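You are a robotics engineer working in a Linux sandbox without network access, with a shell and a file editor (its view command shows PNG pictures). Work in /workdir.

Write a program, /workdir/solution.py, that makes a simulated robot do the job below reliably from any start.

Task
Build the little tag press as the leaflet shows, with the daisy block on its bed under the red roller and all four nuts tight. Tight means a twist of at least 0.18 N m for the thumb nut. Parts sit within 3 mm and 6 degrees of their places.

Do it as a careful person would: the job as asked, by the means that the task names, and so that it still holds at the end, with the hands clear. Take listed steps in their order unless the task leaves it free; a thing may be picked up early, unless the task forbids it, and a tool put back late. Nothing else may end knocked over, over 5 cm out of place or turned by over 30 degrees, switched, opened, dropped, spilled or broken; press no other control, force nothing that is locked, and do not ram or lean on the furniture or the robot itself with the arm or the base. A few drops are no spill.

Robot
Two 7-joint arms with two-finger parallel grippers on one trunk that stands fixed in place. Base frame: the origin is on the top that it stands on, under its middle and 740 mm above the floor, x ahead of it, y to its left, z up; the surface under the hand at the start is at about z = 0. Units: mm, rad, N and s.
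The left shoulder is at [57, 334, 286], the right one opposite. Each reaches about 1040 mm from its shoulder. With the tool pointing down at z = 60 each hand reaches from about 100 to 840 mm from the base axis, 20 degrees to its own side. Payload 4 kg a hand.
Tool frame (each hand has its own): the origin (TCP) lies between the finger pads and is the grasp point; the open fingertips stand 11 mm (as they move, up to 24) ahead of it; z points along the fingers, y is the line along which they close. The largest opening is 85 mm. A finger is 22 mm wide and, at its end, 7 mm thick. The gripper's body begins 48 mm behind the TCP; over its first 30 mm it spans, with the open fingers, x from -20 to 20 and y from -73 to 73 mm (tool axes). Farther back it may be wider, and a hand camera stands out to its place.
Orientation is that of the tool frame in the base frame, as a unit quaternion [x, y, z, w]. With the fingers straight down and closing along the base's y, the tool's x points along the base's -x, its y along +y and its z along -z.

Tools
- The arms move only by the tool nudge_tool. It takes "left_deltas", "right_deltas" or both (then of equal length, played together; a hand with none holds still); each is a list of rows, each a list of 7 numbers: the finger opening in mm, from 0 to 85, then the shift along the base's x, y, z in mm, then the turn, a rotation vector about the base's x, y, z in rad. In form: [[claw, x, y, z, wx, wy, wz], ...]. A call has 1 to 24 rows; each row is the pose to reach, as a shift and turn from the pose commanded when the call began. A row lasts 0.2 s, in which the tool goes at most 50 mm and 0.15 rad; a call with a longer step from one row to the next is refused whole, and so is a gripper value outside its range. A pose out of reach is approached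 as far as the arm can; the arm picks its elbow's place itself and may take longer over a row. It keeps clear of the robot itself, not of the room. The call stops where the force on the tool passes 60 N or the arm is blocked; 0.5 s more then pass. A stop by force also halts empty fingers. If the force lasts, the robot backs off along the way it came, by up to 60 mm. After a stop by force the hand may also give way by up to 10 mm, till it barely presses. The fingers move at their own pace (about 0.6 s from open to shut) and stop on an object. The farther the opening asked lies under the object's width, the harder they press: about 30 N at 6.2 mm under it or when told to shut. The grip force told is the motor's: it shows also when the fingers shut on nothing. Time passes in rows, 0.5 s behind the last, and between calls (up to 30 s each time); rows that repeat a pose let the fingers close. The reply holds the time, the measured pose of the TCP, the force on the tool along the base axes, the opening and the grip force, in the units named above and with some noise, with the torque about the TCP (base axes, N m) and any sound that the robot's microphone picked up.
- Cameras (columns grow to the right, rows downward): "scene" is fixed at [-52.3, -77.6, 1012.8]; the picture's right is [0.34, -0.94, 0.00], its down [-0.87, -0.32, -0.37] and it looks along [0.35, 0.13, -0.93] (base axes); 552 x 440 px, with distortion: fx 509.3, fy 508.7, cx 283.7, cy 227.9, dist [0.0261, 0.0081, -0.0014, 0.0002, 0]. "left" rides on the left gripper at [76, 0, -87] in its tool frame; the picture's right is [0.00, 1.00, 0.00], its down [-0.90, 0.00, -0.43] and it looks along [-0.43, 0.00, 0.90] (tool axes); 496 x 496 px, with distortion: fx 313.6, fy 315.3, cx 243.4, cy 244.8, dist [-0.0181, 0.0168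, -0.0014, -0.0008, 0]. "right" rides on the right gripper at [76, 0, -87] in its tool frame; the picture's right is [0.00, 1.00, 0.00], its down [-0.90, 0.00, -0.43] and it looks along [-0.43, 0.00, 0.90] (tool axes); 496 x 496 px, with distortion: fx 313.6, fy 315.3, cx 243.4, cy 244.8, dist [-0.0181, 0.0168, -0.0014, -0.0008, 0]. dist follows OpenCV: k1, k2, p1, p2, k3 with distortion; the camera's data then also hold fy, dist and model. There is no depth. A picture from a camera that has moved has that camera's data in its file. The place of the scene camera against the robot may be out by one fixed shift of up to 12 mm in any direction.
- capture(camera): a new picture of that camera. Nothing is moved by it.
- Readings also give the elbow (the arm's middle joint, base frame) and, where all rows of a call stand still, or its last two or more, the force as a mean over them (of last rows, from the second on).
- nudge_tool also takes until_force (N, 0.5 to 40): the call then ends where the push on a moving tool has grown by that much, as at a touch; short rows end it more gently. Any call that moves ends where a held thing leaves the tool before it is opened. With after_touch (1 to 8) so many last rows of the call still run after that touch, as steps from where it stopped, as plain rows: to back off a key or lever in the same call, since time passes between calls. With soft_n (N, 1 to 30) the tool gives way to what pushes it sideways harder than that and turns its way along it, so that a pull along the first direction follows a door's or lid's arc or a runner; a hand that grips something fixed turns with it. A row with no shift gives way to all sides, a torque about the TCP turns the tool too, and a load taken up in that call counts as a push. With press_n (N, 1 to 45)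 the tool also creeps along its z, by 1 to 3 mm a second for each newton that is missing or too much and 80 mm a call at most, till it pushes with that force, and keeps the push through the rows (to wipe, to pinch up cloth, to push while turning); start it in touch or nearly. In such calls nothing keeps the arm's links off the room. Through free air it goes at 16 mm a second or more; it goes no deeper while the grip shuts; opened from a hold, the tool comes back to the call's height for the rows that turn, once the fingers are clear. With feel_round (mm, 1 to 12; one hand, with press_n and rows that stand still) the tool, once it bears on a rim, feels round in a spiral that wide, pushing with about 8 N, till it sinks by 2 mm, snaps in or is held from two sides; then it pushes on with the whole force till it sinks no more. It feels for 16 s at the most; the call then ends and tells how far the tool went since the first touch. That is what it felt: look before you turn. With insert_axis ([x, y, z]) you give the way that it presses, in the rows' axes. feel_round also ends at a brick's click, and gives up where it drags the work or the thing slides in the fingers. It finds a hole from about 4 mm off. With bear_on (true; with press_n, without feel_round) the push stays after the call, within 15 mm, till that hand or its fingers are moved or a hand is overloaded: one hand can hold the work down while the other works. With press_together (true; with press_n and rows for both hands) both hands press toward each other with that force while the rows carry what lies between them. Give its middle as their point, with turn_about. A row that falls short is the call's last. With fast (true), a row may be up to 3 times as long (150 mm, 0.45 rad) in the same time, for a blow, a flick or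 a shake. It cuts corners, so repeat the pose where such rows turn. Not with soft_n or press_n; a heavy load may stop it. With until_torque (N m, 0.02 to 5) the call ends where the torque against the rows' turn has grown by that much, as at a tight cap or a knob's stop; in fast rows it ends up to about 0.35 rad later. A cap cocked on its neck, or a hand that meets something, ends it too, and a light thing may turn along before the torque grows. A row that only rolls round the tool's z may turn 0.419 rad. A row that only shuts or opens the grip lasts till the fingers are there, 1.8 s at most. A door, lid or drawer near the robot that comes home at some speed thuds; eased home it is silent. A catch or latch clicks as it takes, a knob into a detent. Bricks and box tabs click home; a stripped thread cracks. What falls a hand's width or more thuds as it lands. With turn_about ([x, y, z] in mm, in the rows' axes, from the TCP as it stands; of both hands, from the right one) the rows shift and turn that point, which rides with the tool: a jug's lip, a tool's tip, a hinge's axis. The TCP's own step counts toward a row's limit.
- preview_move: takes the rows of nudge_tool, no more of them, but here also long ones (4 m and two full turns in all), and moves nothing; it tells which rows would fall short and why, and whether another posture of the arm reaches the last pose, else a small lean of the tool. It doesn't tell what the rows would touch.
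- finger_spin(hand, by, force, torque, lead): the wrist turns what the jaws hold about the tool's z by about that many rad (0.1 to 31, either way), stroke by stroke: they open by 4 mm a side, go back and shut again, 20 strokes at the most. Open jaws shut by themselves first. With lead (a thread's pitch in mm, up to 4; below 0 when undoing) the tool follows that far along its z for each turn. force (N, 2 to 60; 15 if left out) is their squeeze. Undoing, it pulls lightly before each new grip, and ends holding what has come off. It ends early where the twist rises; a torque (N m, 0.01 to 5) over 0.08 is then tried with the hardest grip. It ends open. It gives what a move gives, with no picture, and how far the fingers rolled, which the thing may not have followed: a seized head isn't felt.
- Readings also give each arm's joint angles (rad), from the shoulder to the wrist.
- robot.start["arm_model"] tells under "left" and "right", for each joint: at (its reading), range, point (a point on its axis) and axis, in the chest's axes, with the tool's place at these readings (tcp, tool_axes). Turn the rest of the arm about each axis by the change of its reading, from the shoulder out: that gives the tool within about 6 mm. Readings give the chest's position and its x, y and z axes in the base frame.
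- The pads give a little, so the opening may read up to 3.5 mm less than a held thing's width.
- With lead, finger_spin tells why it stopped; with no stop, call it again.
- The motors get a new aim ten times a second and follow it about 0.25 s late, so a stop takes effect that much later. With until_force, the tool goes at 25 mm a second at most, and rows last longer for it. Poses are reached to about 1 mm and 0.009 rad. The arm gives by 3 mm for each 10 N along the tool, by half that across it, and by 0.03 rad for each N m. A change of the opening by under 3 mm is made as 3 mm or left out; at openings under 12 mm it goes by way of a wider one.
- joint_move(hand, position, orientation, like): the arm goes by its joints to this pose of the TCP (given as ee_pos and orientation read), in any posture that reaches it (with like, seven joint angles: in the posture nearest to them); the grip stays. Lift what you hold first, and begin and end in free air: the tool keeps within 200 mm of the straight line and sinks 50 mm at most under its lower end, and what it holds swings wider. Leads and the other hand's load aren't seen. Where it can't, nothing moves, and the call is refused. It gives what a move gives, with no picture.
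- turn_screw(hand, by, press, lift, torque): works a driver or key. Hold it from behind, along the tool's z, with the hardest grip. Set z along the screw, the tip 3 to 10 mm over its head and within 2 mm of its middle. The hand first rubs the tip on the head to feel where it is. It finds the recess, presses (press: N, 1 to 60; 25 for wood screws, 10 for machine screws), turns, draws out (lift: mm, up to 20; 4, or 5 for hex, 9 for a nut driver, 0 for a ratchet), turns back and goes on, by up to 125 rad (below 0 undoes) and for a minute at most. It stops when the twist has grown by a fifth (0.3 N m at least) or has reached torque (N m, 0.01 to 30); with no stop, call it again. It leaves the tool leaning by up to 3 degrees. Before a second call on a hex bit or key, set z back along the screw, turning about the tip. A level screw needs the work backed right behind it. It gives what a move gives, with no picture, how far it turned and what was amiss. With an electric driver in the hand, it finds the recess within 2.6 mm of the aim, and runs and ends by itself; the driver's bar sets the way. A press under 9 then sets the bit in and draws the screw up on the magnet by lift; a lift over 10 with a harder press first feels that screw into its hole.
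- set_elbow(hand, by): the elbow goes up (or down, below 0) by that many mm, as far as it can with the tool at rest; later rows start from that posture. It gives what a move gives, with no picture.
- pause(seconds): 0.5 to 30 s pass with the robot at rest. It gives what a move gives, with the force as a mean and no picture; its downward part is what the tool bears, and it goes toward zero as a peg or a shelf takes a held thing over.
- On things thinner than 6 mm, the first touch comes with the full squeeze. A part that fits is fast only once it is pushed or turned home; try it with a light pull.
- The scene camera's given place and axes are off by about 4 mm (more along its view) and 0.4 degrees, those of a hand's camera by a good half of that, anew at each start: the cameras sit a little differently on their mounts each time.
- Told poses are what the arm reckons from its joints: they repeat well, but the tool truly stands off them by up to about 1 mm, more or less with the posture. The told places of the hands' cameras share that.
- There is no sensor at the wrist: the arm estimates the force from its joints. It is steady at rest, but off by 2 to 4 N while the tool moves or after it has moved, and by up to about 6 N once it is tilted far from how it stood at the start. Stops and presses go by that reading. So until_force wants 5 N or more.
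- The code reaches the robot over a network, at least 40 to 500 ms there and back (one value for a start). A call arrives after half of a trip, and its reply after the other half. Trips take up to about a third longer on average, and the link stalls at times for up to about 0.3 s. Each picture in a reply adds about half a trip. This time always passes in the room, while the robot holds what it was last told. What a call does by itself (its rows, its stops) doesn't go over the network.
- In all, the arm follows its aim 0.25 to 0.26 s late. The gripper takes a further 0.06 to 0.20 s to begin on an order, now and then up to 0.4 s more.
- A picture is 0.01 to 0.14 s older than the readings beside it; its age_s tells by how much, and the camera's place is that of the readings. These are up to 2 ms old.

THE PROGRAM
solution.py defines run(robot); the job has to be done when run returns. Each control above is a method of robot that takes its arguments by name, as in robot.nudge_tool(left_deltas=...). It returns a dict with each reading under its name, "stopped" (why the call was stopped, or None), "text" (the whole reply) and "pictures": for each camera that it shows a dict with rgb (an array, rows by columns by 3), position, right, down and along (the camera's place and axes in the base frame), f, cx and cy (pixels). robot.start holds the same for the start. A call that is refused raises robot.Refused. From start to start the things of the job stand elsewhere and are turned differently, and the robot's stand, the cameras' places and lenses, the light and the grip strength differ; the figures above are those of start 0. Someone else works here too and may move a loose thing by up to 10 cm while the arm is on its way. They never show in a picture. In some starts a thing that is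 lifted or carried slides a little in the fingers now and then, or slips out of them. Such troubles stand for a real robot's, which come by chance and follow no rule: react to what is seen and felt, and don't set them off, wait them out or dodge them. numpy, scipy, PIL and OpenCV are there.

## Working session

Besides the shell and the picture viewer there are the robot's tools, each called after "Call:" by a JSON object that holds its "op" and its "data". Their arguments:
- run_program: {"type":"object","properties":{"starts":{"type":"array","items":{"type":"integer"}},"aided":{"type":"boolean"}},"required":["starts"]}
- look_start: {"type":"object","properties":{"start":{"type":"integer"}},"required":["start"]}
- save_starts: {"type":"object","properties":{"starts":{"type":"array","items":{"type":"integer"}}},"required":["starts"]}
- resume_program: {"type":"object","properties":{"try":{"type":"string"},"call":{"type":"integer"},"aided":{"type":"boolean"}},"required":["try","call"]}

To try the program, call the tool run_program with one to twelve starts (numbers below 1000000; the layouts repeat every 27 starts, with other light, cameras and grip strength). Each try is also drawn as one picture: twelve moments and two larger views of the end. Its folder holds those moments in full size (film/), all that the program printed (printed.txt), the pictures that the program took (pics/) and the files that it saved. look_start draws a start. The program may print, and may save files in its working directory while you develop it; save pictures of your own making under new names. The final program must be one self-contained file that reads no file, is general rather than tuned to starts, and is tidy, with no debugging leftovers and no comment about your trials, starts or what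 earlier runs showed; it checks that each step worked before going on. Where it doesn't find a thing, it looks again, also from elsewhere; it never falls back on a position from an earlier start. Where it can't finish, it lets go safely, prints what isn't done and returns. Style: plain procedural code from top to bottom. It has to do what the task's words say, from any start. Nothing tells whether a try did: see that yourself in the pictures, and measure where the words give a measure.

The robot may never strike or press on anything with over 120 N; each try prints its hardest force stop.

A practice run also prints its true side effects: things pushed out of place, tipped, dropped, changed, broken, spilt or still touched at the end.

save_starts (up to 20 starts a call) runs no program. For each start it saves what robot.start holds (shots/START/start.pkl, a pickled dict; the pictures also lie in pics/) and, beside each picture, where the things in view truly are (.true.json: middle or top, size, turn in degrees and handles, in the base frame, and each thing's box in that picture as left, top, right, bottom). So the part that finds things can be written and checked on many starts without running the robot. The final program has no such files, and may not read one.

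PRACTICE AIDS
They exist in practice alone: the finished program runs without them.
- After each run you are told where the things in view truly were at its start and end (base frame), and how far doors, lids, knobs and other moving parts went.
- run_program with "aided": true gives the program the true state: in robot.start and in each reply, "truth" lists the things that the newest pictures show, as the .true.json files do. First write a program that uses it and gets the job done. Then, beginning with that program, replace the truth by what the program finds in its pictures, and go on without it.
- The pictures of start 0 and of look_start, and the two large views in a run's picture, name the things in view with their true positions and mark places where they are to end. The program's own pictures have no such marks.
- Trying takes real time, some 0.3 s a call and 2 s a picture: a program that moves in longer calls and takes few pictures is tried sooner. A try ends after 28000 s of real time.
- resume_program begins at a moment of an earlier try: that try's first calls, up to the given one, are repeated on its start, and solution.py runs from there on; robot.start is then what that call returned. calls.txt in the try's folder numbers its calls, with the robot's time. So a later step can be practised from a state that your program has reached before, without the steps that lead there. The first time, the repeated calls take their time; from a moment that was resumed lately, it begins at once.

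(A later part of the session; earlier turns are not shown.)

```bash
cd /workdir; cat src/d_find.py src/e_arm.py
```

```text
# ---------------------------------------------------------------- finding things in pictures

# Ranges of warmth, pinkness and brightness, as log ratios to the table's colour.
COLOURS = {
    "table": ((-0.08, 0.08), (-0.07, 0.07), (-0.7, 0.5)), "base": ((0.06, 0.3), (-0.08, 0.08), (-2, -0.25)),
    "frame": ((0.25, 0.88), (0.28, 1), (-1.3, 0.5)), "rubber": ((0.8, 1.6), (0.3, 0.9), (-1.5, 0.3)),
    "bearing": ((0.2, 0.58), (-0.16, 0.02), (-0.75, 0.6)), "pressure": ((0.13, 0.42), (-0.1, 0.1), (-2.5, -0.4)),
    "bar": ((0.09, 0.36), (-0.09, 0.07), (-0.45, 0.9)), "steel": ((0.09, 0.42), (-0.06, 0.17), (-0.7, 0.9)),
    "bed": ((0.16, 0.42), (-0.08, 0.05), (-0.05, 0.8)), "daisy": ((0.42, 1), (-0.27, -0.02), (-0.9, 0.4)),
    "nut": ((0.45, 2.2), (-1.2, -0.21), (-1.4, 0.8)),
}


def tones(view):
    """The picture as warmth, pinkness and brightness against the table, the bluest large thing in it."""
    if "tones" not in view:
        logs = np.log(view["image"] + 4)
        grid = np.mgrid[4:logs.shape[1]:8, 4:logs.shape[0]:8].reshape(2, -1).T
        ground = on_level(view, grid, 0)
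        near = (np.abs(ground[:, 0] - 435) < 430) & (np.abs(ground[:, 1]) < 600)
        shown = silhouette(view, view["blockers"])[grid[:, 1], grid[:, 0]] == 0
        colours = logs[grid[:, 1], grid[:, 0]][shown & near if (shown & near).sum() > 200 else shown]
        colours = colours[colours.mean(1) > np.percentile(colours.mean(1), 15)]
        order = np.argsort(colours[:, 2] - colours[:, 0])
        logs -= np.median(colours[order[int(0.75 * len(order)):int(0.97 * len(order))]], 0)
        view["tones"] = logs @ np.array([[1, 1, 1 / 3], [0, -2, 1 / 3], [-1, 1, 1 / 3]], np.float32)
    return view["tones"]


def colour_map(view, kind, others=()):
    """1 where the picture has this kind's colour, -1 where it has not, 0 where the fingers or these others show."""
    low, high = np.transpose(COLOURS[kind])
    mask = cv2.inRange(tones(view), low, high)
    if kind in ("base", "pressure"):
        mask |= cv2.inRange(tones(view), (-0.2, -0.15, -5), (0.45, 0.15, -0.9))
    result = cv2.medianBlur(mask, 3) / np.float32(127.5) - 1
    result[silhouette(view, [*view["blockers"], *others]) > 0] = 0
    return result


def window(view, colours, kind, frame, size=72):
    """A small view round a thing, and the colour map as that view sees it."""
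    middle = apply(frame, MODELS[kind]["middle"])
    scale = 0.3 * size * np.linalg.norm(middle - view["camera"][:3, 3]) / (view["focal"][0] * MODELS[kind]["radius"])
    offset = size / 2 - scale * project(view, middle)
    small = cv2.warpAffine(colours, np.c_[scale * np.eye(2), offset], (size, size))
    return {**view, "focal": view["focal"] * scale, "centre": view["centre"] * scale + offset, "rgb": small}, small


def stencil(view, kind, frame):
    """Weights that are positive on a thing's coloured body and negative on a rim round it."""
    solids = MODELS[kind]["solids"]
    inside = silhouette(view, [({"solids": solids[:1] if kind == "rubber" else solids}, frame)])
    rim = cv2.dilate(inside, np.ones((7, 7), np.uint8)) - inside
    return np.float32(0.6 * inside / max(inside.sum(), 1) - 0.4 * rim / max(rim.sum(), 1))


def colour_match(view, colours, kind, frame):
    small_view, small = window(view, colours, kind, frame)
    return float((stencil(small_view, kind, frame) * small).sum())


def slide_onto_colour(view, colours, kind, frame):
    """Shifts a thing level to where its silhouette best covers its colour. Returns the match and the pose."""
    small_view, small = window(view, colours, kind, frame)
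    scores = cv2.matchTemplate(np.pad(small, 14), stencil(small_view, kind, frame), cv2.TM_CCORR)
    _, best, _, corner = cv2.minMaxLoc(scores)
    middle = apply(frame, MODELS[kind]["middle"])
    moved = on_level(small_view, project(small_view, middle) + corner - 14, middle[2])[0]
    return best, pose(moved - middle) @ frame


def settle(view, kind, frame, others=(), slack=4.0, lean=1e-4):
    """Fits a resting thing to the picture. Returns its pose and the share of its edges that were found."""
    middle = pose(apply(frame, MODELS[kind]["middle"]))
    spin = 1e-4 if kind == "nut" and abs(frame[2, 2]) > 0.9 else slack / 40
    spread = (slack, slack, 0.02 + 30 * lean, lean, lean, spin)
    scale = view["focal"][0] / distance(middle, view["camera"])
    reach = np.clip(slack * scale, 2.5, 8)
    motion, share, count = fit([view], [(MODELS[kind], frame)], spread, middle, others,
                               (reach, 0.7 * reach, max(0.5 * reach, 2), 2, 2, 1.5))
    return motion @ frame, share * min(1, count / 40)


def patches(colours):
    """The area and centre of each coloured patch, also of those that hang on another by a thin neck."""
    found = []
    for neck in (1, 5, 11):
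        mask = cv2.morphologyEx(np.uint8(colours > 0), cv2.MORPH_OPEN, np.ones((neck, neck), np.uint8))
        _, _, boxes, centres = cv2.connectedComponentsWithStats(mask)
        for area, centre in zip(boxes[1:, 4], centres[1:]):
            if area > 25 and all(np.linalg.norm(centre - other) > 0.4 * area ** 0.5 for _, other in found):
                found.append((area, centre))
    return found


def sightings(view, kind, rests, others=(), wanted=lambda place: True):
    """Things of this kind that the picture may show, in these resting poses, as (merit, pose), the best first."""
    colours, shape = colour_map(view, kind, others), MODELS[kind]
    found = []
    for area, centre in patches(colours):
        for rest in rests:
            height = apply(rest, shape["middle"])[2]
            place = on_level(view, centre, height)[0]
            scale = view["focal"][0] / np.linalg.norm(place - view["camera"][:3, 3])
            if not (0.12 < area / (scale * shape["radius"]) ** 2 < 9 and wanted(place)):
                continue
            standing = abs(rest[2, 2]) > 0.9
            yaws = [0] if kind == "nut" and standing else np.arange(0, PI if standing else 2 * PI, PI / 12)
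            centred = pose(-apply(rest, shape["middle"])) @ rest
            tried = [slide_onto_colour(view, colours, kind, pose(place, yaw * UP) @ centred) for yaw in yaws]
            for match, frame in sorted(tried, key=lambda entry: -entry[0])[:2]:
                if match > 0.3:
                    frame = slide_onto_colour(view, colours, kind, frame)[1]
                    frame, share = settle(view, kind, frame, others)
                    found.append((share * colour_match(view, colours, kind, frame), frame))
    return sorted(found, key=lambda entry: -entry[0])


def well_shown(view, kind, frame, others=()):
    """Whether most of a thing would be in this picture."""
    points = apply(frame, MODELS[kind]["edges"][::7, :3])
    shown = in_picture(view, project(view, points)) & ((points - view["camera"][:3, 3]) @ view["camera"][:3, 2] > 30)
    return shown.mean() > 0.7 and (shown & ~hidden(points, view["camera"][:3, 3], [*view["blockers"], *others])).mean() > 0.7


def best_sightings(views, kind, rests, others=(), wanted=lambda place: True):
    """The sightings of a kind in several pictures, each judged in all pictures that should show it."""
    found = sorted((entry for view in views for entry in sightings(view, kind, rests, others, wanted)),
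                   key=lambda entry: -entry[0])
    colours = [colour_map(view, kind, others) for view in views]
    judged = []
    for merit, frame in found:
        if merit < 0.35 * found[0][0] or any(distance(frame, other) < 15 for _, other in judged):
            continue
        merits = [merit]
        for view, colour in zip(views, colours):
            if well_shown(view, kind, frame, others):
                fitted, share = settle(view, kind, frame, others)
                merits.append(max(share * colour_match(view, colour, kind, fitted), 0))
        judged.append(((max(merits) + sum(merits[1:]) / (len(merits) - 0.5)) / 2, frame))
    return sorted(judged, key=lambda entry: -entry[0])


def colour_volume(views, kind, corner, size, others):
    """Rates the voxels of a box from -1 to 1 by how well the pictures agree that this kind's colour is there."""
    points = corner + VOXEL * np.moveaxis(np.indices(size), 0, -1).reshape(size[0], -1, 3)
    twins = [thing for thing in others if thing[0] is MODELS[kind]]
    votes = []
    for view in views:
        pixels = project(view, points)
        ahead = (points - view["camera"][:3, 3]) @ view["camera"][:3, 2] > 50
        votes.append(sample(colour_map(view, kind, twins), pixels).clip(-1, 1) * (in_picture(view, pixels) & ahead))
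    likely = np.max(votes, 0) > 0.3
    for view, vote in zip(views, votes):
        vote[likely] *= ~hidden(points[likely], view["camera"][:3, 3], others)
    return np.where(likely, np.mean(votes + np.minimum(votes, 0), 0).clip(-1, 1), -1).reshape(size)


def coloured_body(kind):
    """Some points of a part that have its colour, about the part's middle."""
    cloud = MODELS[kind]["cloud"] - MODELS[kind]["middle"]
    cloud = cloud[np.abs(cloud[:, 0]) < 38] if kind in ("steel", "rubber") else cloud
    return cloud[np.random.default_rng(0).permutation(len(cloud))[:120]]


def poses_in_volume(volume, corner, kind, middle):
    """Poses of any tilt near a middle that put a part where the volume is rated best, by a random climb."""
    random, body, shape = np.random.default_rng(0), 0.92 * coloured_body(kind), MODELS[kind]
    turns, middles = Rotation.random(3000, random).as_matrix(), middle + random.normal(0, shape["radius"] / 6, (3000, 3))
    ratings = np.full(len(turns), -np.inf)
    for stride in np.geomspace(0.3, 0.03, 40):
        new_turns = Rotation.from_rotvec(random.normal(0, stride, middles.shape)).as_matrix() @ turns
        new_middles = middles + random.normal(0, 16 * stride, middles.shape)
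        cells = (new_turns @ body.T + (new_middles - corner)[:, :, None]) / VOXEL
        new_ratings = map_coordinates(volume, cells.swapaxes(0, 1), order=1, cval=-1).mean(1)
        better = new_ratings > ratings
        turns[better], middles[better], ratings[better] = new_turns[better], new_middles[better], new_ratings[better]
        kept = np.argsort(-ratings)[:max(300, int(0.8 * len(ratings)))]
        turns, middles, ratings = turns[kept], middles[kept], ratings[kept]
    spreads = (turns * (shape["half"] / shape["radius"]) ** 2) @ turns.swapaxes(1, 2)
    features = np.c_[spreads.reshape(-1, 9) / 0.06, middles / 5]
    chosen = []
    for k in np.flatnonzero(ratings > max(0.05, ratings[0] - 0.25)):
        if len(chosen) < 16 and all(np.linalg.norm(features[k] - features[other]) > 1 for other in chosen):
            chosen.append(k)
    return [pose(middles[k], Rotation.from_matrix(turns[k]).as_rotvec()) @ pose(turn=(flip, 0, 0)) @ pose(-shape["middle"])
            for k in chosen for flip in (0, PI)]


def coloured_places(views, kind, near, reach, others):
    """The colour volume round a place, its corner, and the middles of its clumps, the best first."""
    corner = np.array([near[0] - reach, near[1] - reach, 0])
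    volume = colour_volume(views, kind, corner, (2 * reach // VOXEL, 2 * reach // VOXEL, 200 // VOXEL), others)
    sigma = MODELS[kind]["radius"] / (2.5 * VOXEL)
    density = gaussian_filter(np.maximum(volume - 0.3, 0), sigma, mode="constant")
    peaks = np.argwhere((density == maximum_filter(density, 7)) & (density > max(0.01, 0.25 * density.max())))
    return volume, corner, sorted(corner + VOXEL * peaks, key=lambda peak: -density[tuple((peak - corner).astype(int) // VOXEL)])


def evidence(views, kind, frame, others):
    """How far the edges found outweigh those missed, and the share found times the share of right colour."""
    weight = found = count = coloured = 0
    points = apply(frame, coloured_body(kind) + MODELS[kind]["middle"])
    for view in views:
        motion, share, samples = fit([view], [(MODELS[kind], frame)], (1, 1, 1, 0.004, 0.004, 0.01), None, others, (2.5, 2, 1.5))
        pixels = project(view, apply(motion, points))
        shown = in_picture(view, pixels) & ~hidden(points, view["camera"][:3, 3], [*others, *view["blockers"]])
        coloured += (sample(colour_map(view, kind), pixels[None])[0][shown] > 0).sum()
        weight, found, count = weight + shown.sum(), found + share * samples, count + samples
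    return found - 0.5 * count, found / max(count, 60) * min(1, 0.3 + coloured / max(weight, 1))


def fit_freely(views, kind, frame, others):
    middle = pose(apply(frame, MODELS[kind]["middle"]))
    for reaches in ((8, 6, 5, 4, 3, 3), (4, 3, 2.5, 2, 2, 2)):
        frame = fit(views, [(MODELS[kind], frame)], (4, 4, 4, 0.15, 0.15, 0.15), middle, others, reaches)[0] @ frame
    return frame


def seen_through(views, points):
    """For each point: 1 if some picture shows the table behind it, -1 if they show only other things, else 0."""
    bare, covered = np.zeros(points.shape[:-1], bool), np.zeros(points.shape[:-1], bool)
    for view in views:
        pixels = project(view, points)
        ahead = (points - view["camera"][:3, 3]) @ view["camera"][:3, 2] > 50
        colour = sample(colour_map(view, "table"), pixels) * (in_picture(view, pixels) & ahead)
        bare |= colour > 0.5
        covered |= colour < -0.5
    return np.where(bare, 1, -covered.astype(int))


def cell_of(points):
    """The indices into the ground map of these places."""
    cells = np.round((np.asarray(points)[..., :2] - GROUND[0, 0, :2]) / CELL).astype(int)
    return tuple(np.moveaxis(np.clip(cells, 0, np.array(GROUND.shape[:2]) - 1), -1, 0))


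def find_leaflet(views, base):
    """The pose of the leaflet's foot edge, x pointing away from the base, which it faces."""
    ranges = np.arange(0, 2 * PI, 0.05), np.arange(90, 450, 8), np.arange(-450, 451, 12)
    yaws, ahead, aside = (axis.ravel() for axis in np.meshgrid(*ranges))
    forward = np.c_[np.cos(yaws), np.sin(yaws)]
    sideways = forward[:, ::-1] * (-1, 1)
    feet = base[:2, 3] + ahead[:, None] * forward + aside[:, None] * sideways
    scores = np.zeros(len(feet))
    for height in (0, 80, 160):
        clear = seen_through(views, GROUND + height * UP)
        probes = [(14, y, -1) for y in range(-195, 196, 39)] + [(-14, y, 1) for y in range(-195, 196, 39)]
        probes += [(x, a * y, sign) for x in (14, 35) for a in BOTH for y, sign in ((196, -1), (226, 1))]
        for x, y, sign in probes:
            scores += sign * clear[cell_of(feet + (x + height * LEAFLET_LEAN) * forward + y * sideways)]
    best = scores.argmax()
    rough = flat(*feet[best], yaws[best])
    near = sorted(views, key=lambda view: len(visible_edges(view, MODELS["leaflet"], rough)))[-3:]
    offsets = itertools.product((0, 10, 20), (-14, 0, 14), (-0.04, 0, 0.04), near)
    fitted = [settle(view, "leaflet", rough @ flat(x, y, yaw), slack=8)[0] for x, y, yaw, view in offsets]
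    return max(fitted, key=lambda frame: sum(settle(view, "leaflet", frame, slack=2)[1] for view in near))


CELL, VOXEL = 5, 4
GROUND = np.dstack([*np.mgrid[-150:1100:CELL, -800:800:CELL], np.zeros((1250 // CELL, 1600 // CELL))])
LEAFLET_LEAN = 150 / 263


# ---------------------------------------------------------------- the arms

UPPER_ARM, FOREARM, WRIST = 420.8, 314.4, 309.5
SIDE = {"left": 1, "right": -1}
SWIVELS = (0.3, 0.0, 0.6, -0.3)


def shoulder(hand):
    point = state["start"]["arm_model"][hand]["point"]
    return np.add(state["start"]["chest position"], (point[0][0], point[0][1], point[1][2]))


def euler_angles(matrices):
    return [np.arctan2(matrices[:, 1, 2], matrices[:, 0, 2]), np.arccos(np.clip(matrices[:, 2, 2], -1, 1)),
            np.arctan2(matrices[:, 2, 1], -matrices[:, 2, 0])]


def swivelled(hand, tools, swivel):
    """For tool poses with the elbow swung outward by swivel: joint angles, elbow, and room to the joints' limits."""
    side, root = SIDE[hand], shoulder(hand)
    lines = tools[:, :3, 3] - WRIST * tools[:, :3, 2] - root
    span = np.linalg.norm(lines, axis=1, keepdims=True)
    length, lines = np.clip(span, 150, UPPER_ARM + FOREARM - 1), unit(lines)
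    along = (UPPER_ARM ** 2 - FOREARM ** 2 + length ** 2) / (2 * length)
    upward = unit(UP - lines[:, 2:] * lines)
    outward = np.cos(swivel) * upward + np.sin(swivel) * side * np.cross(upward, lines)
    upper = (along * lines + np.sqrt(UPPER_ARM ** 2 - along ** 2) * outward) / UPPER_ARM
    lower = (length * lines - UPPER_ARM * upper) / FOREARM
    hinge = unit(np.cross(upper, lower))
    first = euler_angles(np.stack([np.cross(hinge, upper), hinge, upper], 2))
    last = euler_angles(np.stack([np.cross(hinge, lower), hinge, lower], 1) @ tools[:, :3, :3] * (-1, -1, 1))
    bend = np.arccos(np.clip((upper * lower).sum(1), -1, 1))
    joints = np.column_stack([*first, bend, *last]) * (-side, 1, side, 1, side, 1, side)
    low, high = np.transpose(state["start"]["arm_model"][hand]["range"])
    stretch = (UPPER_ARM + FOREARM - 8 - span[:, 0]) / 100
    return joints, root + UPPER_ARM * upper, np.minimum(np.minimum(joints - low, high - joints).min(1), stretch)


def postures(hand, tools):
    """The roomiest posture for each tool pose: joint angles, elbow, and room to the limits (below 0: out of reach)."""
    tools = np.reshape(tools, (-1, 4, 4))
    joints, elbows, rooms = map(np.array, zip(*(swivelled(hand, tools, swivel) for swivel in SWIVELS)))
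    best = np.minimum(rooms, 0.25).argmax(0), np.arange(len(tools))
    return joints[best], elbows[best], np.minimum(rooms[best], rooms[1, :] + 0.2)


def command(name, **arguments):
    reply = getattr(state["robot"], name)(**arguments)
    if "left_ee_pos" in reply:
        state["reply"] = reply
        if state["load"] and ("left the tool" in str(reply["stopped"]) or reading(state["hand"], "opening") < 8):
            raise Slipped
    return reply


def reading(hand, name):
    return state["reply"][f"{hand}_{name}"]


def tool_pose(hand):
    return pose(reading(hand, "ee_pos"), Rotation.from_quat(reading(hand, "orientation")).as_rotvec())


def look(hand):
    picture = command("capture", camera=hand)["pictures"][hand]
    return {**hand_view(picture, reading(hand, "ee_pos"), reading(hand, "opening"), state["mount"][hand]), "hand": hand}


def swing_to(hand, tool):
    """Goes by the joints to a pose high in free air. Tells whether the tool came there."""
    try:
        command("joint_move", hand=hand, position=tool[:3, 3].tolist(), like=postures(hand, tool)[0][0].tolist(),
                orientation=Rotation.from_matrix(tool[:3, :3]).as_quat().tolist())
    except state["robot"].Refused:
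        return False
    return distance(tool_pose(hand), tool) < 15


def between(start, end, parts):
    """Poses at these parts of the straight way from start to end."""
    turn, shift, attitude = turn_between(start, end), end[:3, 3] - start[:3, 3], pose(-start[:3, 3]) @ start
    return [pose(start[:3, 3] + shift * part, turn * part) @ attitude for part in parts]


def as_rows(start, poses, claw):
    return [[float(claw), *(goal[:3, 3] - start[:3, 3]).tolist(), *turn_between(start, goal).tolist()] for goal in poses]


def in_steps(poses, step, turn):
    """Evenly spaced poses along these corners, at most step mm and turn rad apart."""
    spans = [max(distance(a, b) / step, np.linalg.norm(turn_between(a, b)) / turn, 1e-6) for a, b in zip(poses, poses[1:])]
    marks = np.interp(np.linspace(0, sum(spans), int(sum(spans)) + 2)[1:], np.cumsum([0, *spans]), range(len(poses)))
    legs = np.minimum(marks.astype(int), len(spans) - 1)
    return [between(poses[leg], poses[leg + 1], [mark - leg])[0] for leg, mark in zip(legs, marks)]


def move(hand, goals, step=40.0, **options):
    """Goes through these poses in straight lines. Tells whether the tool came to the last one."""
    poses = [tool_pose(hand)]
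    poses += in_steps([*poses, *goals], step, 0.125)
    while len(poses) > 1:
        count = 1 + sum(1 for _ in itertools.takewhile(
            lambda tool: np.linalg.norm(turn_between(poses[0], tool)) < 1.6, poses[2:24]))
        rows = as_rows(poses[0], poses[1:count + 1] + [poses[count]], state["claw"][hand])
        reply = command("nudge_tool", **{hand + "_deltas": rows}, **options)
        poses = poses[count:]
        off = inverse(poses[0]) @ tool_pose(hand)
        if reply["stopped"] or distance(off, pose()) > 5 or np.linalg.norm(turn_between(off, pose())) > 0.06:
            note("move ends", extras(reply), vec(off))  #DEV
            return False
        if not options and step > 30:
            raise_elbow(hand)
    return True


def raise_elbow(hand):
    """Brings the elbow, which sinks as the tool turns, back to the height that the plans count on."""
    sunk = postures(hand, tool_pose(hand))[1][0, 2] - reading(hand, "elbow")[2]
    if sunk > 45:
        before = tool_pose(hand), np.array(reading(hand, "elbow")), state["reply"]["t"]  #DEV
        command("set_elbow", hand=hand, by=float(sunk))
        note("elbow up", sunk, np.array(reading(hand, "elbow")) - before[1], vec(inverse(before[0]) @ tool_pose(hand)), state["reply"]["t"] - before[2])  #DEV


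def set_claw(hand, opening):
    state["claw"][hand] = float(np.clip(opening, 0, 85))
    command("nudge_tool", **{hand + "_deltas": [[state["claw"][hand], 0, 0, 0, 0, 0, 0]]})
    return reading(hand, "opening")
```

```bash
cd /workdir; cat src/f_room.py src/g_grips.py
```

```text
# ---------------------------------------------------------------- keeping clear of things

# The hand behind its fingers, as boxes in the tool frame (x, y and z ranges), mirrored in y.
HAND_BOXES = [((-41, 41), (0, 41), (-160, -72)), ((-58, 0), (0, 23), (-123, -82)), ((0, 103), (0, 19), (-118, -80)),
              ((0, 88), (0, 48), (-181, -132)), ((-49, 49), (0, 49), (-350, -160))]
LINK_RADIUS = 52

# The columns under the shoulders, as spheres, with the margin that the robot keeps from them for open fingers.
COLUMNS = np.array([(60, a * 330, z, 59) for a in BOTH for z in range(0, 330, 20)], float)


def place_of(part):
    return part["pose"] if part["seat"] is None else state["press"] @ part["seat"]


def press_things(but=None):
    built = [part for part in state["parts"] if part["seat"] is not None and part is not but]
    return [(MODELS["base"], state["press"])] + [(MODELS[part["kind"]], place_of(part)) for part in built]


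def loose_things(but=None):
    loose = [part for part in state["parts"] if part["seat"] is None and part["pose"] is not None and part is not but]
    return [(MODELS[part["kind"]], part["pose"]) for part in loose]


def tallest_loose_part():
    """How high the loose parts reach; one that isn't found yet may stand anywhere."""
    held = state["plan"]["part"] if state["load"] else None
    loose = [part for part in state["parts"] if part["seat"] is None and part is not held]
    return max([30] + [apply(pose() if part["pose"] is None else part["pose"], MODELS[part["kind"]]["corners"])[:, 2].max()
                       for part in loose])


def known_things(but=None):
    return press_things(but) + loose_things(but) + state["fixed"]


def parked(hand):
    return pointing_down(250, SIDE[hand] * 600, 430, SIDE[hand] * 3.6)


def obstacles(hand, things):
    """Spheres (x, y, z, radius) that cover these things and the other arm, which is parked while this one moves."""
    other = HANDS[hand == "left"]
    tool = parked(other)
    joints = [shoulder(other), postures(other, tool)[1][0], apply(tool, (0, 0, -WRIST)), apply(tool, (0, 0, -60))]
    arm = np.vstack([np.linspace(start, end, 10) for start, end in zip(joints, joints[1:])])
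    points = np.vstack([state["fence"], *(apply(frame, shape["cloud"]) for shape, frame in things)])
    spheres = np.vstack([np.c_[points, np.full(len(points), 0.5)], np.c_[arm, np.repeat((60, 60, 105), 10)]])
    return spheres, cKDTree(points)


def around(room, point, reach):
    """The spheres of a room that may lie within reach of a point."""
    spheres, tree = room
    return np.vstack([spheres[tree.query_ball_point(point, reach, return_sorted=False)], spheres[tree.n:]])


@functools.cache
def hand_boxes(opening):
    inner, tip = opening / 2, fingertip(opening)
    boxes = np.array([((-11, 11), (inner, inner + 7.5), (tip - 38, tip)),
                      ((-14, 14), (inner, inner + 21), (tip - 55, tip - 22)),
                      ((-21, 21), (0, min(74, inner + 48)), (-100, tip - 52)), *HAND_BOXES])
    return boxes.mean(2), (boxes[..., 1] - boxes[..., 0]) / 2


def box_gap(points, radii, middles, halves):
    """How near these spheres come to these boxes."""
    outside = np.maximum(np.abs(points[:, None] - middles) - halves, 0)
    return (np.sqrt((outside ** 2).sum(2)) - radii[:, None]).min(initial=30.0)


def hand_gap(tool, spheres, boxes):
    local = (spheres[:, :3] - tool[:3, 3]) @ tool[:3, :3]
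    local[:, 1] = np.abs(local[:, 1])
    near = np.all(np.abs(local - (20, 0, -160)) < (110, 105, 220) + spheres[:, 3:], axis=1)
    return box_gap(local[near], spheres[near, 3], *boxes)


def lowest(tools, opening):
    """The height of the hand's lowest corner, for each tool pose."""
    middles, halves = hand_boxes(opening)
    slopes = tools[..., 2, :3]
    corners = slopes[..., [0, 2]] @ middles[:, [0, 2]].T - np.abs(slopes[..., 1:2]) * middles[:, 1] - np.abs(slopes) @ halves.T
    return tools[..., 2, 3] + corners.min(-1)


def part_gap(kind, frame, room):
    shape = MODELS[kind]
    spheres = around(room, apply(frame, shape["middle"]), shape["radius"] + 30)
    local = (spheres[:, :3] - frame[:3, 3]) @ frame[:3, :3]
    return box_gap(local, spheres[:, 3], shape["middle"][None], shape["half"][None])


def clearance(hand, tool, elbow, opening, room, load=None):
    """How near the hand, the forearm and a load (its kind, and its pose in the tool frame) come to anything."""
    root, wrist = shoulder(hand), apply(tool, (0, 0, -WRIST))
    upper_arm = [[*(root + part * (elbow - root)), LINK_RADIUS] for part in (0.2, 0.4, 0.6)]
    spheres = np.vstack([around(room, apply(tool, (0, 0, -160)), 225), upper_arm])
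    gripper = [half[:3] for half in hand_boxes(85)]
    gap = min(hand_gap(tool, spheres, hand_boxes(opening)), hand_gap(tool, COLUMNS, gripper))
    spheres = around(room, (elbow + wrist) / 2, 200)
    along = np.clip((spheres[:, :3] - elbow) @ (wrist - elbow) / FOREARM ** 2, 0, 1)[:, None]
    apart = np.linalg.norm(spheres[:, :3] - elbow - along * (wrist - elbow), axis=1) - spheres[:, 3] - LINK_RADIUS
    return min(gap, apart.min(), part_gap(load[0], tool @ load[1], room) if load else gap)


def underside(tools, opening, load):
    """The height of the lowest point of the hand and its load."""
    heights = lowest(tools, opening)
    if load is None:
        return heights
    corners = apply(load[1], MODELS[load[0]]["corners"])
    return np.minimum(heights, tools[..., 2, 3] + (tools[..., 2, :3] @ corners.T).min(-1))


def way_grid(hand, start, goal):
    """Tool poses by progress, height and sidestep: the tool circles its shoulder and turns as its wrist allows."""
    root, ends = shoulder(hand)[:2], (start, goal)
    offsets = np.array([end[:2, 3] for end in ends]) - root
    radii, bearings = np.linalg.norm(offsets, axis=1), np.arctan2(offsets[:, 1], offsets[:, 0])
    tilts = [Rotation.align_vectors([end[:3, 2]], [-UP])[0] for end in ends]
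    yaws = [yaw_of(tilt.inv().as_matrix() @ end[:3, :3]) for tilt, end in zip(tilts, ends)]
    roll = postures(hand, goal)[0][0, 6] - reading(hand, "joint angles")[6]
    expected = bearings[1] - bearings[0] - SIDE[hand] * roll
    turn = expected + wrap(yaws[1] - yaws[0] - expected)
    length = np.hypot(radii[1] - radii[0], radii.max() * (bearings[1] - bearings[0]))
    parts = np.linspace(0, 1, 3 + int(max(length / 25, abs(turn) / 0.18, (tilts[0].inv() * tilts[1]).magnitude() / 0.08)))
    leans = np.outer(1 - parts, tilts[0].as_rotvec()) + np.outer(parts, tilts[1].as_rotvec())
    headings = Rotation.from_rotvec(np.outer(yaws[0] + parts * turn, UP)) * Rotation.from_rotvec((PI, 0, 0))
    grid = np.tile(np.eye(4), (len(parts), len(WAY_HEIGHTS), len(WAY_SIDES), 1, 1))
    grid[..., :3, :3] = (Rotation.from_rotvec(leans) * headings).as_matrix()[:, None, None]
    radius = np.interp(parts, (0, 1), radii)[:, None, None] + WAY_SIDES
    bearing = np.interp(parts, (0, 1), bearings)[:, None, None]
    grid[..., 0, 3], grid[..., 1, 3] = root[0] + radius * np.cos(bearing), root[1] + radius * np.sin(bearing)
    grid[..., 2, 3] = WAY_HEIGHTS[:, None]
    return grid


def find_way(hand, start, goal, opening, load=None):
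    """A clear way between two tool poses, high enough to pass over any loose part but no higher, or None."""
    room, grid = obstacles(hand, known_things()), way_grid(hand, start, goal)
    shape, grid = grid.shape[:3], grid.reshape(-1, 4, 4)
    first, last = (np.ravel_multi_index((step, np.abs(WAY_HEIGHTS - end[2, 3]).argmin(), np.abs(WAY_SIDES).argmin()), shape)
                   for step, end in ((0, start), (shape[0] - 1, goal)))
    grid[first], grid[last] = start, goal
    _, elbows, slack = postures(hand, grid)
    heights = underside(grid, opening, load)
    floor = 14 + tallest_loose_part()
    tolls = 1 + heights / (100 if load else 400) + 20 * np.maximum(0.25 - slack, 0)
    usable = (slack > min(0.05, slack[first], slack[last]) - 0.01) & (heights > min(8, heights[first] - 1))
    nodes, links = np.indices(shape).reshape(3, -1).T, []
    for shift in itertools.product((0, 1), (-1, 0, 1), (-1, 0, 1)):
        source = np.flatnonzero(usable & np.all((nodes + shift >= 0) & (nodes + shift < shape), axis=1))
        target = np.ravel_multi_index((nodes[source] + shift).T, shape)
        too_low = (np.minimum(heights[source], heights[target]) < floor) & bool(shift[0] or shift[2])
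        links.append(np.array([np.linalg.norm(shift) * (tolls[target] + 12 * too_low), source, target])[:, usable[target]])
    lengths, source, target = np.hstack(links)
    graph = csr_matrix((lengths, (source.astype(int), target.astype(int))), (len(grid), len(grid)))
    to_go = dijkstra(graph.T, indices=last)
    gap_at = functools.cache(lambda node: clearance(hand, grid[node], elbows[node], opening, room, load))
    for margin in (22, 10, 3):
        needed = np.min([gap_at(end) - 1 + margin / 220 * np.linalg.norm(grid[:, :3, 3] - grid[end, :3, 3], axis=1)
                         for end in (first, last)], axis=0).clip(0, margin)
        nodes = cheapest_nodes(graph, to_go, first, last, lambda node: gap_at(node) > needed[node])
        if nodes:
            return list(grid[nodes])
    return None


def cheapest_nodes(graph, to_go, first, last, is_clear):
    """An A* search that tests a node for room only when it comes to it."""
    queue, came_from, tried = [(0.0, 0.0, first, None)], {}, set()
    while queue and last not in came_from:
        _, cost, node, previous = heapq.heappop(queue)
        if node in tried or np.isinf(to_go[node]):
            continue
        tried.add(node)
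        if node in (first, last) or is_clear(node):
            came_from[node] = previous
            span = slice(graph.indptr[node], graph.indptr[node + 1])
            for new, length in zip(graph.indices[span].tolist(), graph.data[span].tolist()):
                if new not in tried:
                    heapq.heappush(queue, (cost + length + 1.4 * to_go[new], cost + length, new, node))
    nodes = [last] if last in came_from else []
    while nodes and nodes[-1] != first:
        nodes.append(came_from[nodes[-1]])
    return nodes[::-1]


WAY_HEIGHTS = np.arange(30.0, 500, 22)
WAY_SIDES = np.arange(-250.0, 301, 25)


# ---------------------------------------------------------------- choosing grips

X, Y = np.eye(3)[:2]
SPOKES = [np.array([c, s, 0]) for c, s in circle(12)[:6]]

# The leaflet's steps: the kind of part and its seats in the base plate's frame.
STEPS = [
    ("frame", [flat(0, b * STUD[1], 0, 17) for b in BOTH]),
    ("steel", [flat(0, 0, PI / 2, 37)]),
    ("bed", [flat(0, 0, 0, 52)]),
    ("daisy", [flat(0, 0, 0, 62)]),
    ("bearing", [flat(0, b * STUD[1], 0, 47) for b in BOTH]),
    ("rubber", [flat(0, 0, PI / 2, 96)]),
    ("pressure", [flat(0, b * STUD[1], 0, 97.5) for b in BOTH]),
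    ("bar", [flat(0, b * STUD[1], 0, 117) for b in BOTH]),
    ("nut", [flat(a * STUD[0], b * STUD[1], 0, 127) for a, b in ((1, 1), (-1, -1), (1, -1), (-1, 1))]),
]

# The height of a part's origin at which it begins to engage with the press.
ENTRY = {"frame": 138, "steel": 123, "bed": 60, "daisy": 66, "bearing": 117, "rubber": 123, "pressure": 117,
         "bar": 138, "nut": 138}

# Grips from above that leave the fingers room on the press: closing line, width, where the fingertips are,
# how far above its seat the part has to be let go, and a cost for a weak hold.
SEAT_GRIPS = {
    "frame": [(X, 74, (0, 0, 75), 0, 0)], "steel": [(Y, 29, (0, 0, -10), 0, 0)], "rubber": [(Y, 32, (0, 0, -10), 0, 0)],
    "bed": [*((Y, 56, (a * 66, 0, 1.5), 5, 0) for a in BOTH), *((Y, 56, (a * 81, 0, 1.5), 0, 9) for a in BOTH),
            (X, 57, (0, 0, 10.7), 0, 14)],
    "daisy": [(X, 50, (0, 0, 6), 0, 0)], "bearing": [(Y, 22, (0, 0, 36), 0, 0)],
    "pressure": [(Y, 22, (0, 0, 10.5), 3.5, 0)], "bar": [(Y, 16, (0, 0, 2), 0, 0)],
    "nut": [(spoke, 26, (0, 0, 4), 5, 0) for spoke in SPOKES],
}

# Pinches that serve from any side, to fetch a part or to stand it up: closing line, width and the point held.
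PINCHES = {
    "frame": [(X, 74, (0, 0, 62)), (X, 74, (0, 0, 80)), (Y, 16, (24, 0, 85)), (Y, 16, (-24, 0, 85))],
    "steel": [(Y, 29, (0, 0, 0))], "rubber": [(Y, 32, (0, 0, 0))],
    "bed": [(Y, 56, (x, 0, 5)) for x in (0, -30, 30)], "daisy": [(X, 50, (0, 0, 8)), (Y, 38, (0, 0, 8))],
    "bearing": [(Y, 22, (0, 0, 28)), (X, 30, (0, 0, 28))], "pressure": [(Y, 22, (0, 0, 10)), (X, 30, (0, 0, 10))],
    "bar": [(X, 74, (0, 0, 5)), *((Y, 16, (x, 0, 5)) for x in (0, -18, 18))],
    "nut": [(spoke, 26, (0, 0, 10)) for spoke in SPOKES],
}

# The sides on which a part can lie, besides its foot.
SIDES_DOWN = {"frame": [(0, 1, 0.06), X], "steel": [], "rubber": [], "bed": [UP], "daisy": [UP, X, Y],
              "bearing": [Y, X, UP], "pressure": [Y, X, UP], "bar": [Y], "nut": [UP, Y]}

# The height of a roller's axis on the wooden rest.
ON_REST = {"steel": 21, "rubber": 21.7}

BACK_OFF = 70
RELAY_COST = 25


def resting_poses(kind, or_on_rest=False):
    turns = [pose(turn=Rotation.align_vectors([-UP], [down])[0].as_rotvec()) for down in (-UP, *SIDES_DOWN[kind])]
    rests = [raised(turn, -apply(turn, MODELS[kind]["corners"])[:, 2].min()) for turn in turns]
    return rests + [pose(ON_REST[kind] * UP)] if or_on_rest and kind in ON_REST else rests


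def brought_to_rest(kind, frame):
    """A fitted pose without the turns that a symmetric part can't show, and exactly at rest where it nearly is."""
    shape, turn = MODELS[kind], frame[:3, :3]
    if kind in ON_REST:
        side = unit(np.cross(UP, turn[:, 0]))
        turn = np.column_stack([turn[:, 0], side, np.cross(turn[:, 0], side)])
    elif kind == "nut":
        side = unit(np.cross(UP, turn[:, 2] + 1e-6 * X))
        turn = np.column_stack([side, np.cross(turn[:, 2], side), turn[:, 2]])
    elif kind == "bar" and turn[2, 2] < 0:
        turn = turn * (1, -1, -1)
    frame = pose(apply(frame, shape["middle"]), Rotation.from_matrix(turn).as_rotvec()) @ pose(-shape["middle"])
    for rest, a in itertools.product(resting_poses(kind, True), BOTH):
        tilt = np.cross(turn @ (rest[2, :3] * (a, a, 1)), UP)
        level = turn[2] @ (rest[2, :3] * (a, a, 1)) > np.cos(min(0.14, 3 / shape["radius"]))
        middle, height = apply(frame, shape["middle"]), apply(rest, shape["middle"])[2]
        if level and abs(middle[2] - height) < 3:
            return pose((*middle[:2], height), tilt) @ pose(-middle) @ frame
    return frame


def stands_upright(part):
    """Whether a part stands as it is to sit in the press."""
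    return part["pose"][2, 2] > np.cos(0.03)


def grip_pose(closing, approach, width, tips):
    result = pose(tips - fingertip(width) * approach)
    result[:3, :3] = np.column_stack([np.cross(closing, approach), closing, approach])
    return result


@functools.cache
def grips(kind):
    """All grips on a kind of part: tool poses in its frame, widths, costs, and letting-go heights (-1: no seat grip)."""
    rows = [(grip_pose(a * closing, -UP, width, np.array(tips)), width, cost, above)
            for closing, width, tips, above, cost in SEAT_GRIPS[kind] for a in BOTH]
    angles = np.radians(np.add.outer((0, 90, 180, 270), (0, 10, 20, 35, 45, 55, 70, 80))).ravel()
    body = np.pad(MODELS[kind]["cloud"], ((0, 0), (0, 1)))
    for (closing, width, point), a, angle, depth in itertools.product(PINCHES[kind], BOTH, angles, (-4, -1, 2, 5, 10)):
        approach = apply(pose(turn=closing * angle), -UP)
        grip = grip_pose(a * closing, approach, width, point + depth * approach)
        if hand_gap(grip, body, [half[2:] for half in hand_boxes(width)]) > 4:
            off_centre = np.linalg.norm(point - MODELS[kind]["middle"])
            rows.append((grip, width, 3 + 0.7 * max(0, 7 - depth) + 0.12 * off_centre, -1))
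    return [np.array(column) for column in zip(*rows)]


def backed_off(tool, length=BACK_OFF):
    return tool @ pose((0, 0, -length))


def open_width(width):
    return min(85, width + 13)


def strain(hand, *tools):
    """A cost for how near these poses bring the arm to its limits; infinite where one is out of reach."""
    slack = np.min([postures(hand, each)[2] for each in tools], axis=0)
    return np.where(slack > 0.04, 30 * np.maximum(0.3 - slack, 0) + 2 * np.maximum(0.6 - slack, 0), np.inf)


def reach_costs(kind, place):
    """For each hand and grip, the cost of using it on a part at this place, not counting things in the way."""
    poses, widths, base_costs, _ = grips(kind)
    tools, costs = place @ poses, np.full((len(HANDS), len(poses)), np.inf)
    tilt = np.arccos(np.clip(-tools[:, 2, 2], -1, 1))
    usable = (tilt < 1.03) & (np.abs(tools[:, 2, 1]) < 0.45)
    for width in np.unique(widths):
        usable[widths == width] &= lowest(tools[widths == width], width) > 0.9
    for row, hand in enumerate(HANDS if usable.any() else ()):
        some = tools[usable]
        costs[row, usable] = (base_costs + 5 * tilt)[usable] + strain(hand, some, backed_off(some), raised(some, 40))
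    return costs


def grip_gap(hand, tool, width, room):
    """The least clearance of the hand on its way in to a grip and up from it."""
    tools = np.array([*(backed_off(tool, length) for length in (0, 15, 40, BACK_OFF)), tool, raised(tool, 30)])
    gaps = []
    for each, elbow, opening in zip(tools, postures(hand, tools)[1], [open_width(width)] * 4 + [width] * 2):
        gaps.append(clearance(hand, each, elbow, opening, room))
        if gaps[-1] < 0.3:
            break
    return min(gaps)


def seat_choices(hand, kind, seat, in_hand):
    """The equal ways round in which a held part can go into its seat, as (cost, seat), the best first."""
    turns = 12 if kind == "nut" else 2
    seats = np.array([seat @ flat(0, 0, 2 * PI * k / turns) for k in range(turns)])
    tools = state["press"] @ seats @ inverse(in_hand)
    costs = strain(hand, tools, raised(tools, max(ENTRY[kind], 130) + 30 - seat[2, 3]))
    room = obstacles(hand, state["fixed"])
    gaps = np.array([clearance(hand, tool, elbow, 85, room) for tool, elbow in zip(tools, postures(hand, tools)[1])])
    costs += np.where(gaps > 8, 0.2 * np.maximum(30 - gaps, 0), np.inf)
    return [(costs[k], seats[k]) for k in np.argsort(costs) if np.isfinite(costs[k])]


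def relay_places(part, place):
    """Poses on a few bare spots of the table, well apart, in which a part can be set down."""
    shape = MODELS[part["kind"]]
    points = np.vstack([apply(frame, thing["cloud"])[:, :2] for thing, frame in known_things(part)])
    free = np.minimum(state["bare"], cKDTree(points).query(GROUND[..., :2], distance_upper_bound=100)[0])
    spots = GROUND[::4, ::4][free[::4, ::4] > 20]
    stands = [flat(0, 0, yaw) @ pose(-apply(rest, shape["middle"]) * (1, 1, 0)) @ rest for yaw in np.arange(12) * PI / 6
              for rest in resting_poses(part["kind"]) if rest[2, 2] > place[2, 2] - 0.97]
    footprints = [np.unique(np.round(apply(stand, shape["cloud"]) * (0.1, 0.1, 0)), axis=0) * 10 for stand in stands]
    rooms = np.array([free[cell_of(spots[:, None] + footprint)].min(1) for footprint in footprints])
    costs = np.linalg.norm(spots - state["press"][:3, 3], axis=1) + 0.5 * np.linalg.norm(spots - place[:3, 3], axis=1)
    costs += 4 * np.maximum(200 - spots[:, 0], 0) - 5 * np.minimum(rooms, 70).mean(0)
    costs[rooms.max(0) < 15] = np.inf
    left, right = (np.maximum(np.abs(np.linalg.norm((spots - shoulder(hand))[:, :2], axis=1) - 470) - 170, 0)
                   for hand in HANDS)
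    places = []
    for awkward in (left + right, left, left + right, right) * 3:
        k = np.argmin(costs + 4 * awkward)
        if np.isfinite(costs[k]):
            places += [pose(spots[k]) @ stand for stand, room in zip(stands, rooms[:, k]) if room >= 15]
            costs[np.linalg.norm(spots - spots[k], axis=1) < 80] = np.inf
    return places


def cheapest_chain(costs, seat_costs, direct):
    """The cheapest way from place 0 to the seat, as its cost and its (place, grip) pairs.

    costs holds, for each place, the cost of each grip there; seat_costs that of seating with each grip.
    Unless direct, the part is set down at least once.
    """
    value = seat_costs
    for _ in range(4):
        to_go = (costs + value).min(1) + RELAY_COST
        to_go[0] = np.inf
        by_table = (costs + to_go[:, None]).min(0)
        value = np.minimum(seat_costs, by_table)
    totals = costs[0] + (value if direct else by_table)
    chain = [(0, totals.argmin())]
    while len(chain) < 12:
        grip = chain[-1][1]
        if seat_costs[grip] <= by_table[grip] and (direct or len(chain) > 1):
            break
        place = (costs[:, grip] + to_go).argmin()
        chain += [(place, grip), (place, (costs[place] + value).argmin())]
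    return totals.min(), chain


def finished_press():
    return [(MODELS[kind], state["press"] @ seat) for kind, seats in STEPS for seat in seats]


def seating_costs(kind, seat):
    """For each hand and grip, the cost of putting a part into this seat with it. With no seat, any grip will do."""
    poses, _, _, heights = grips(kind)
    if seat is None:
        return np.zeros(len(HANDS) * len(poses))
    return np.array([min([cost for cost, _ in seat_choices(hand, kind, seat, inverse(grip))], default=np.inf)
                     if height >= 0 else np.inf for hand in HANDS for grip, height in zip(poses, heights)])


def plan_grip(part, seat, relay=False, direct=True, in_the_way=()):
    """How best to take a part and, where it can't go straight to its seat, where to set it down. Or None."""
    kind = part["kind"]
    poses, widths, _, heights = grips(kind)
    places = [part["pose"], *(relay_places(part, part["pose"]) if relay else ())]
    rooms = [{hand: obstacles(hand, [*known_things(part), *more]) for hand in HANDS} for more in (in_the_way, finished_press())]
    seat_costs = seating_costs(kind, seat)
    costs = np.array([reach_costs(kind, place).ravel() for place in places])
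    checked = np.zeros(costs.shape, bool)
    for hand, tool in part["failed"]:
        alike = np.linalg.norm(((places[0] @ poses - tool) * (60, 60, 60, 0.3))[:, :3], axis=(1, 2)) < 12
        costs[0].reshape(len(HANDS), -1)[HANDS.index(hand), alike] += 12
    while True:
        total, chain = cheapest_chain(costs, seat_costs, direct)
        unchecked = [link for link in chain if not checked[link]]
        if np.isinf(total) or not unchecked:
            break
        if len(places) > 1 and not checked[0].any():
            unchecked = [(0, grip) for grip in np.flatnonzero(np.isfinite(costs[0]))]
        for place, grip in unchecked:
            hand, k = HANDS[grip // len(poses)], grip % len(poses)
            gap = grip_gap(hand, places[place] @ poses[k], widths[k], rooms[min(place, 1)][hand])
            costs[place, grip] += 0.8 * max(12 - gap, 0) if gap > (5 if place else 0.3) else np.inf
            costs[place, grip] += 1.5 * (place == 0 and hand != state["hand"])
            checked[place, grip] = True
    if np.isinf(total):
        return None
    row, k = divmod(chain[0][1], len(poses))
    return {"cost": total, "part": part, "from": places[0], "relay": places[chain[1][0]] if len(chain) > 1 else None,
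            "hand": HANDS[row], "grip": poses[k], "width": widths[k], "let go": heights[k]}


def crowding(points, room, reach):
    """How far, on average, things come within reach of these points."""
    return np.maximum(reach - room[1].query(points, distance_upper_bound=reach)[0], 0).mean()


def plan_slide(part):
    """How shut fingers can slide a part to where there is more room: a hand, its pose on the part and a shift."""
    shape, rooms = MODELS[part["kind"]], {hand: obstacles(hand, known_things(part)) for hand in HANDS}
    cloud, middle = apply(part["pose"], shape["cloud"]), apply(part["pose"], shape["middle"])
    top = cloud[np.linalg.norm(cloud - middle - 100 * UP, axis=1).argmin()]
    above = middle + np.outer((20, 60, 100, 140), UP)
    shifts = [shift for length in (35, 70) for shift in length * lifted(circle(16), 2, 0) if on_table(middle + 2 * shift)]
    shifts.sort(key=lambda shift: crowding(above + shift, rooms["left"], 150) + 150 * max(
        crowding(cloud + share * shift + 6 * UP, rooms["left"], 6) for share in (0.25, 0.5, 0.75, 1)))
    turns = [pointing_down(*top, yaw) @ pose(turn=lean * Y)
             for lean, yaw in itertools.product((0, -0.2, 0.2), np.arange(24) * PI / 12)]
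    for shift in shifts[:8]:
        choices = []
        for hand, tool in itertools.product(HANDS, backed_off(np.array(turns), fingertip(0))):
            tools = np.array([tool, *(pose(share * shift) @ backed_off(tool, length)
                                      for share in (0, 0.5, 1) for length in (8, BACK_OFF))])
            if np.isfinite(cost := strain(hand, tools).max()):
                gap = min(clearance(hand, each, elbow, 0, rooms[hand])
                          for each, elbow in zip(tools, postures(hand, tools)[1]))
                choices += [(cost - min(gap, 15) + 40 * tool[2, 2], hand, tool, shift)] * int(gap > 2)
        if choices:
            return min(choices, key=lambda choice: choice[0])[1:]
    return None
```

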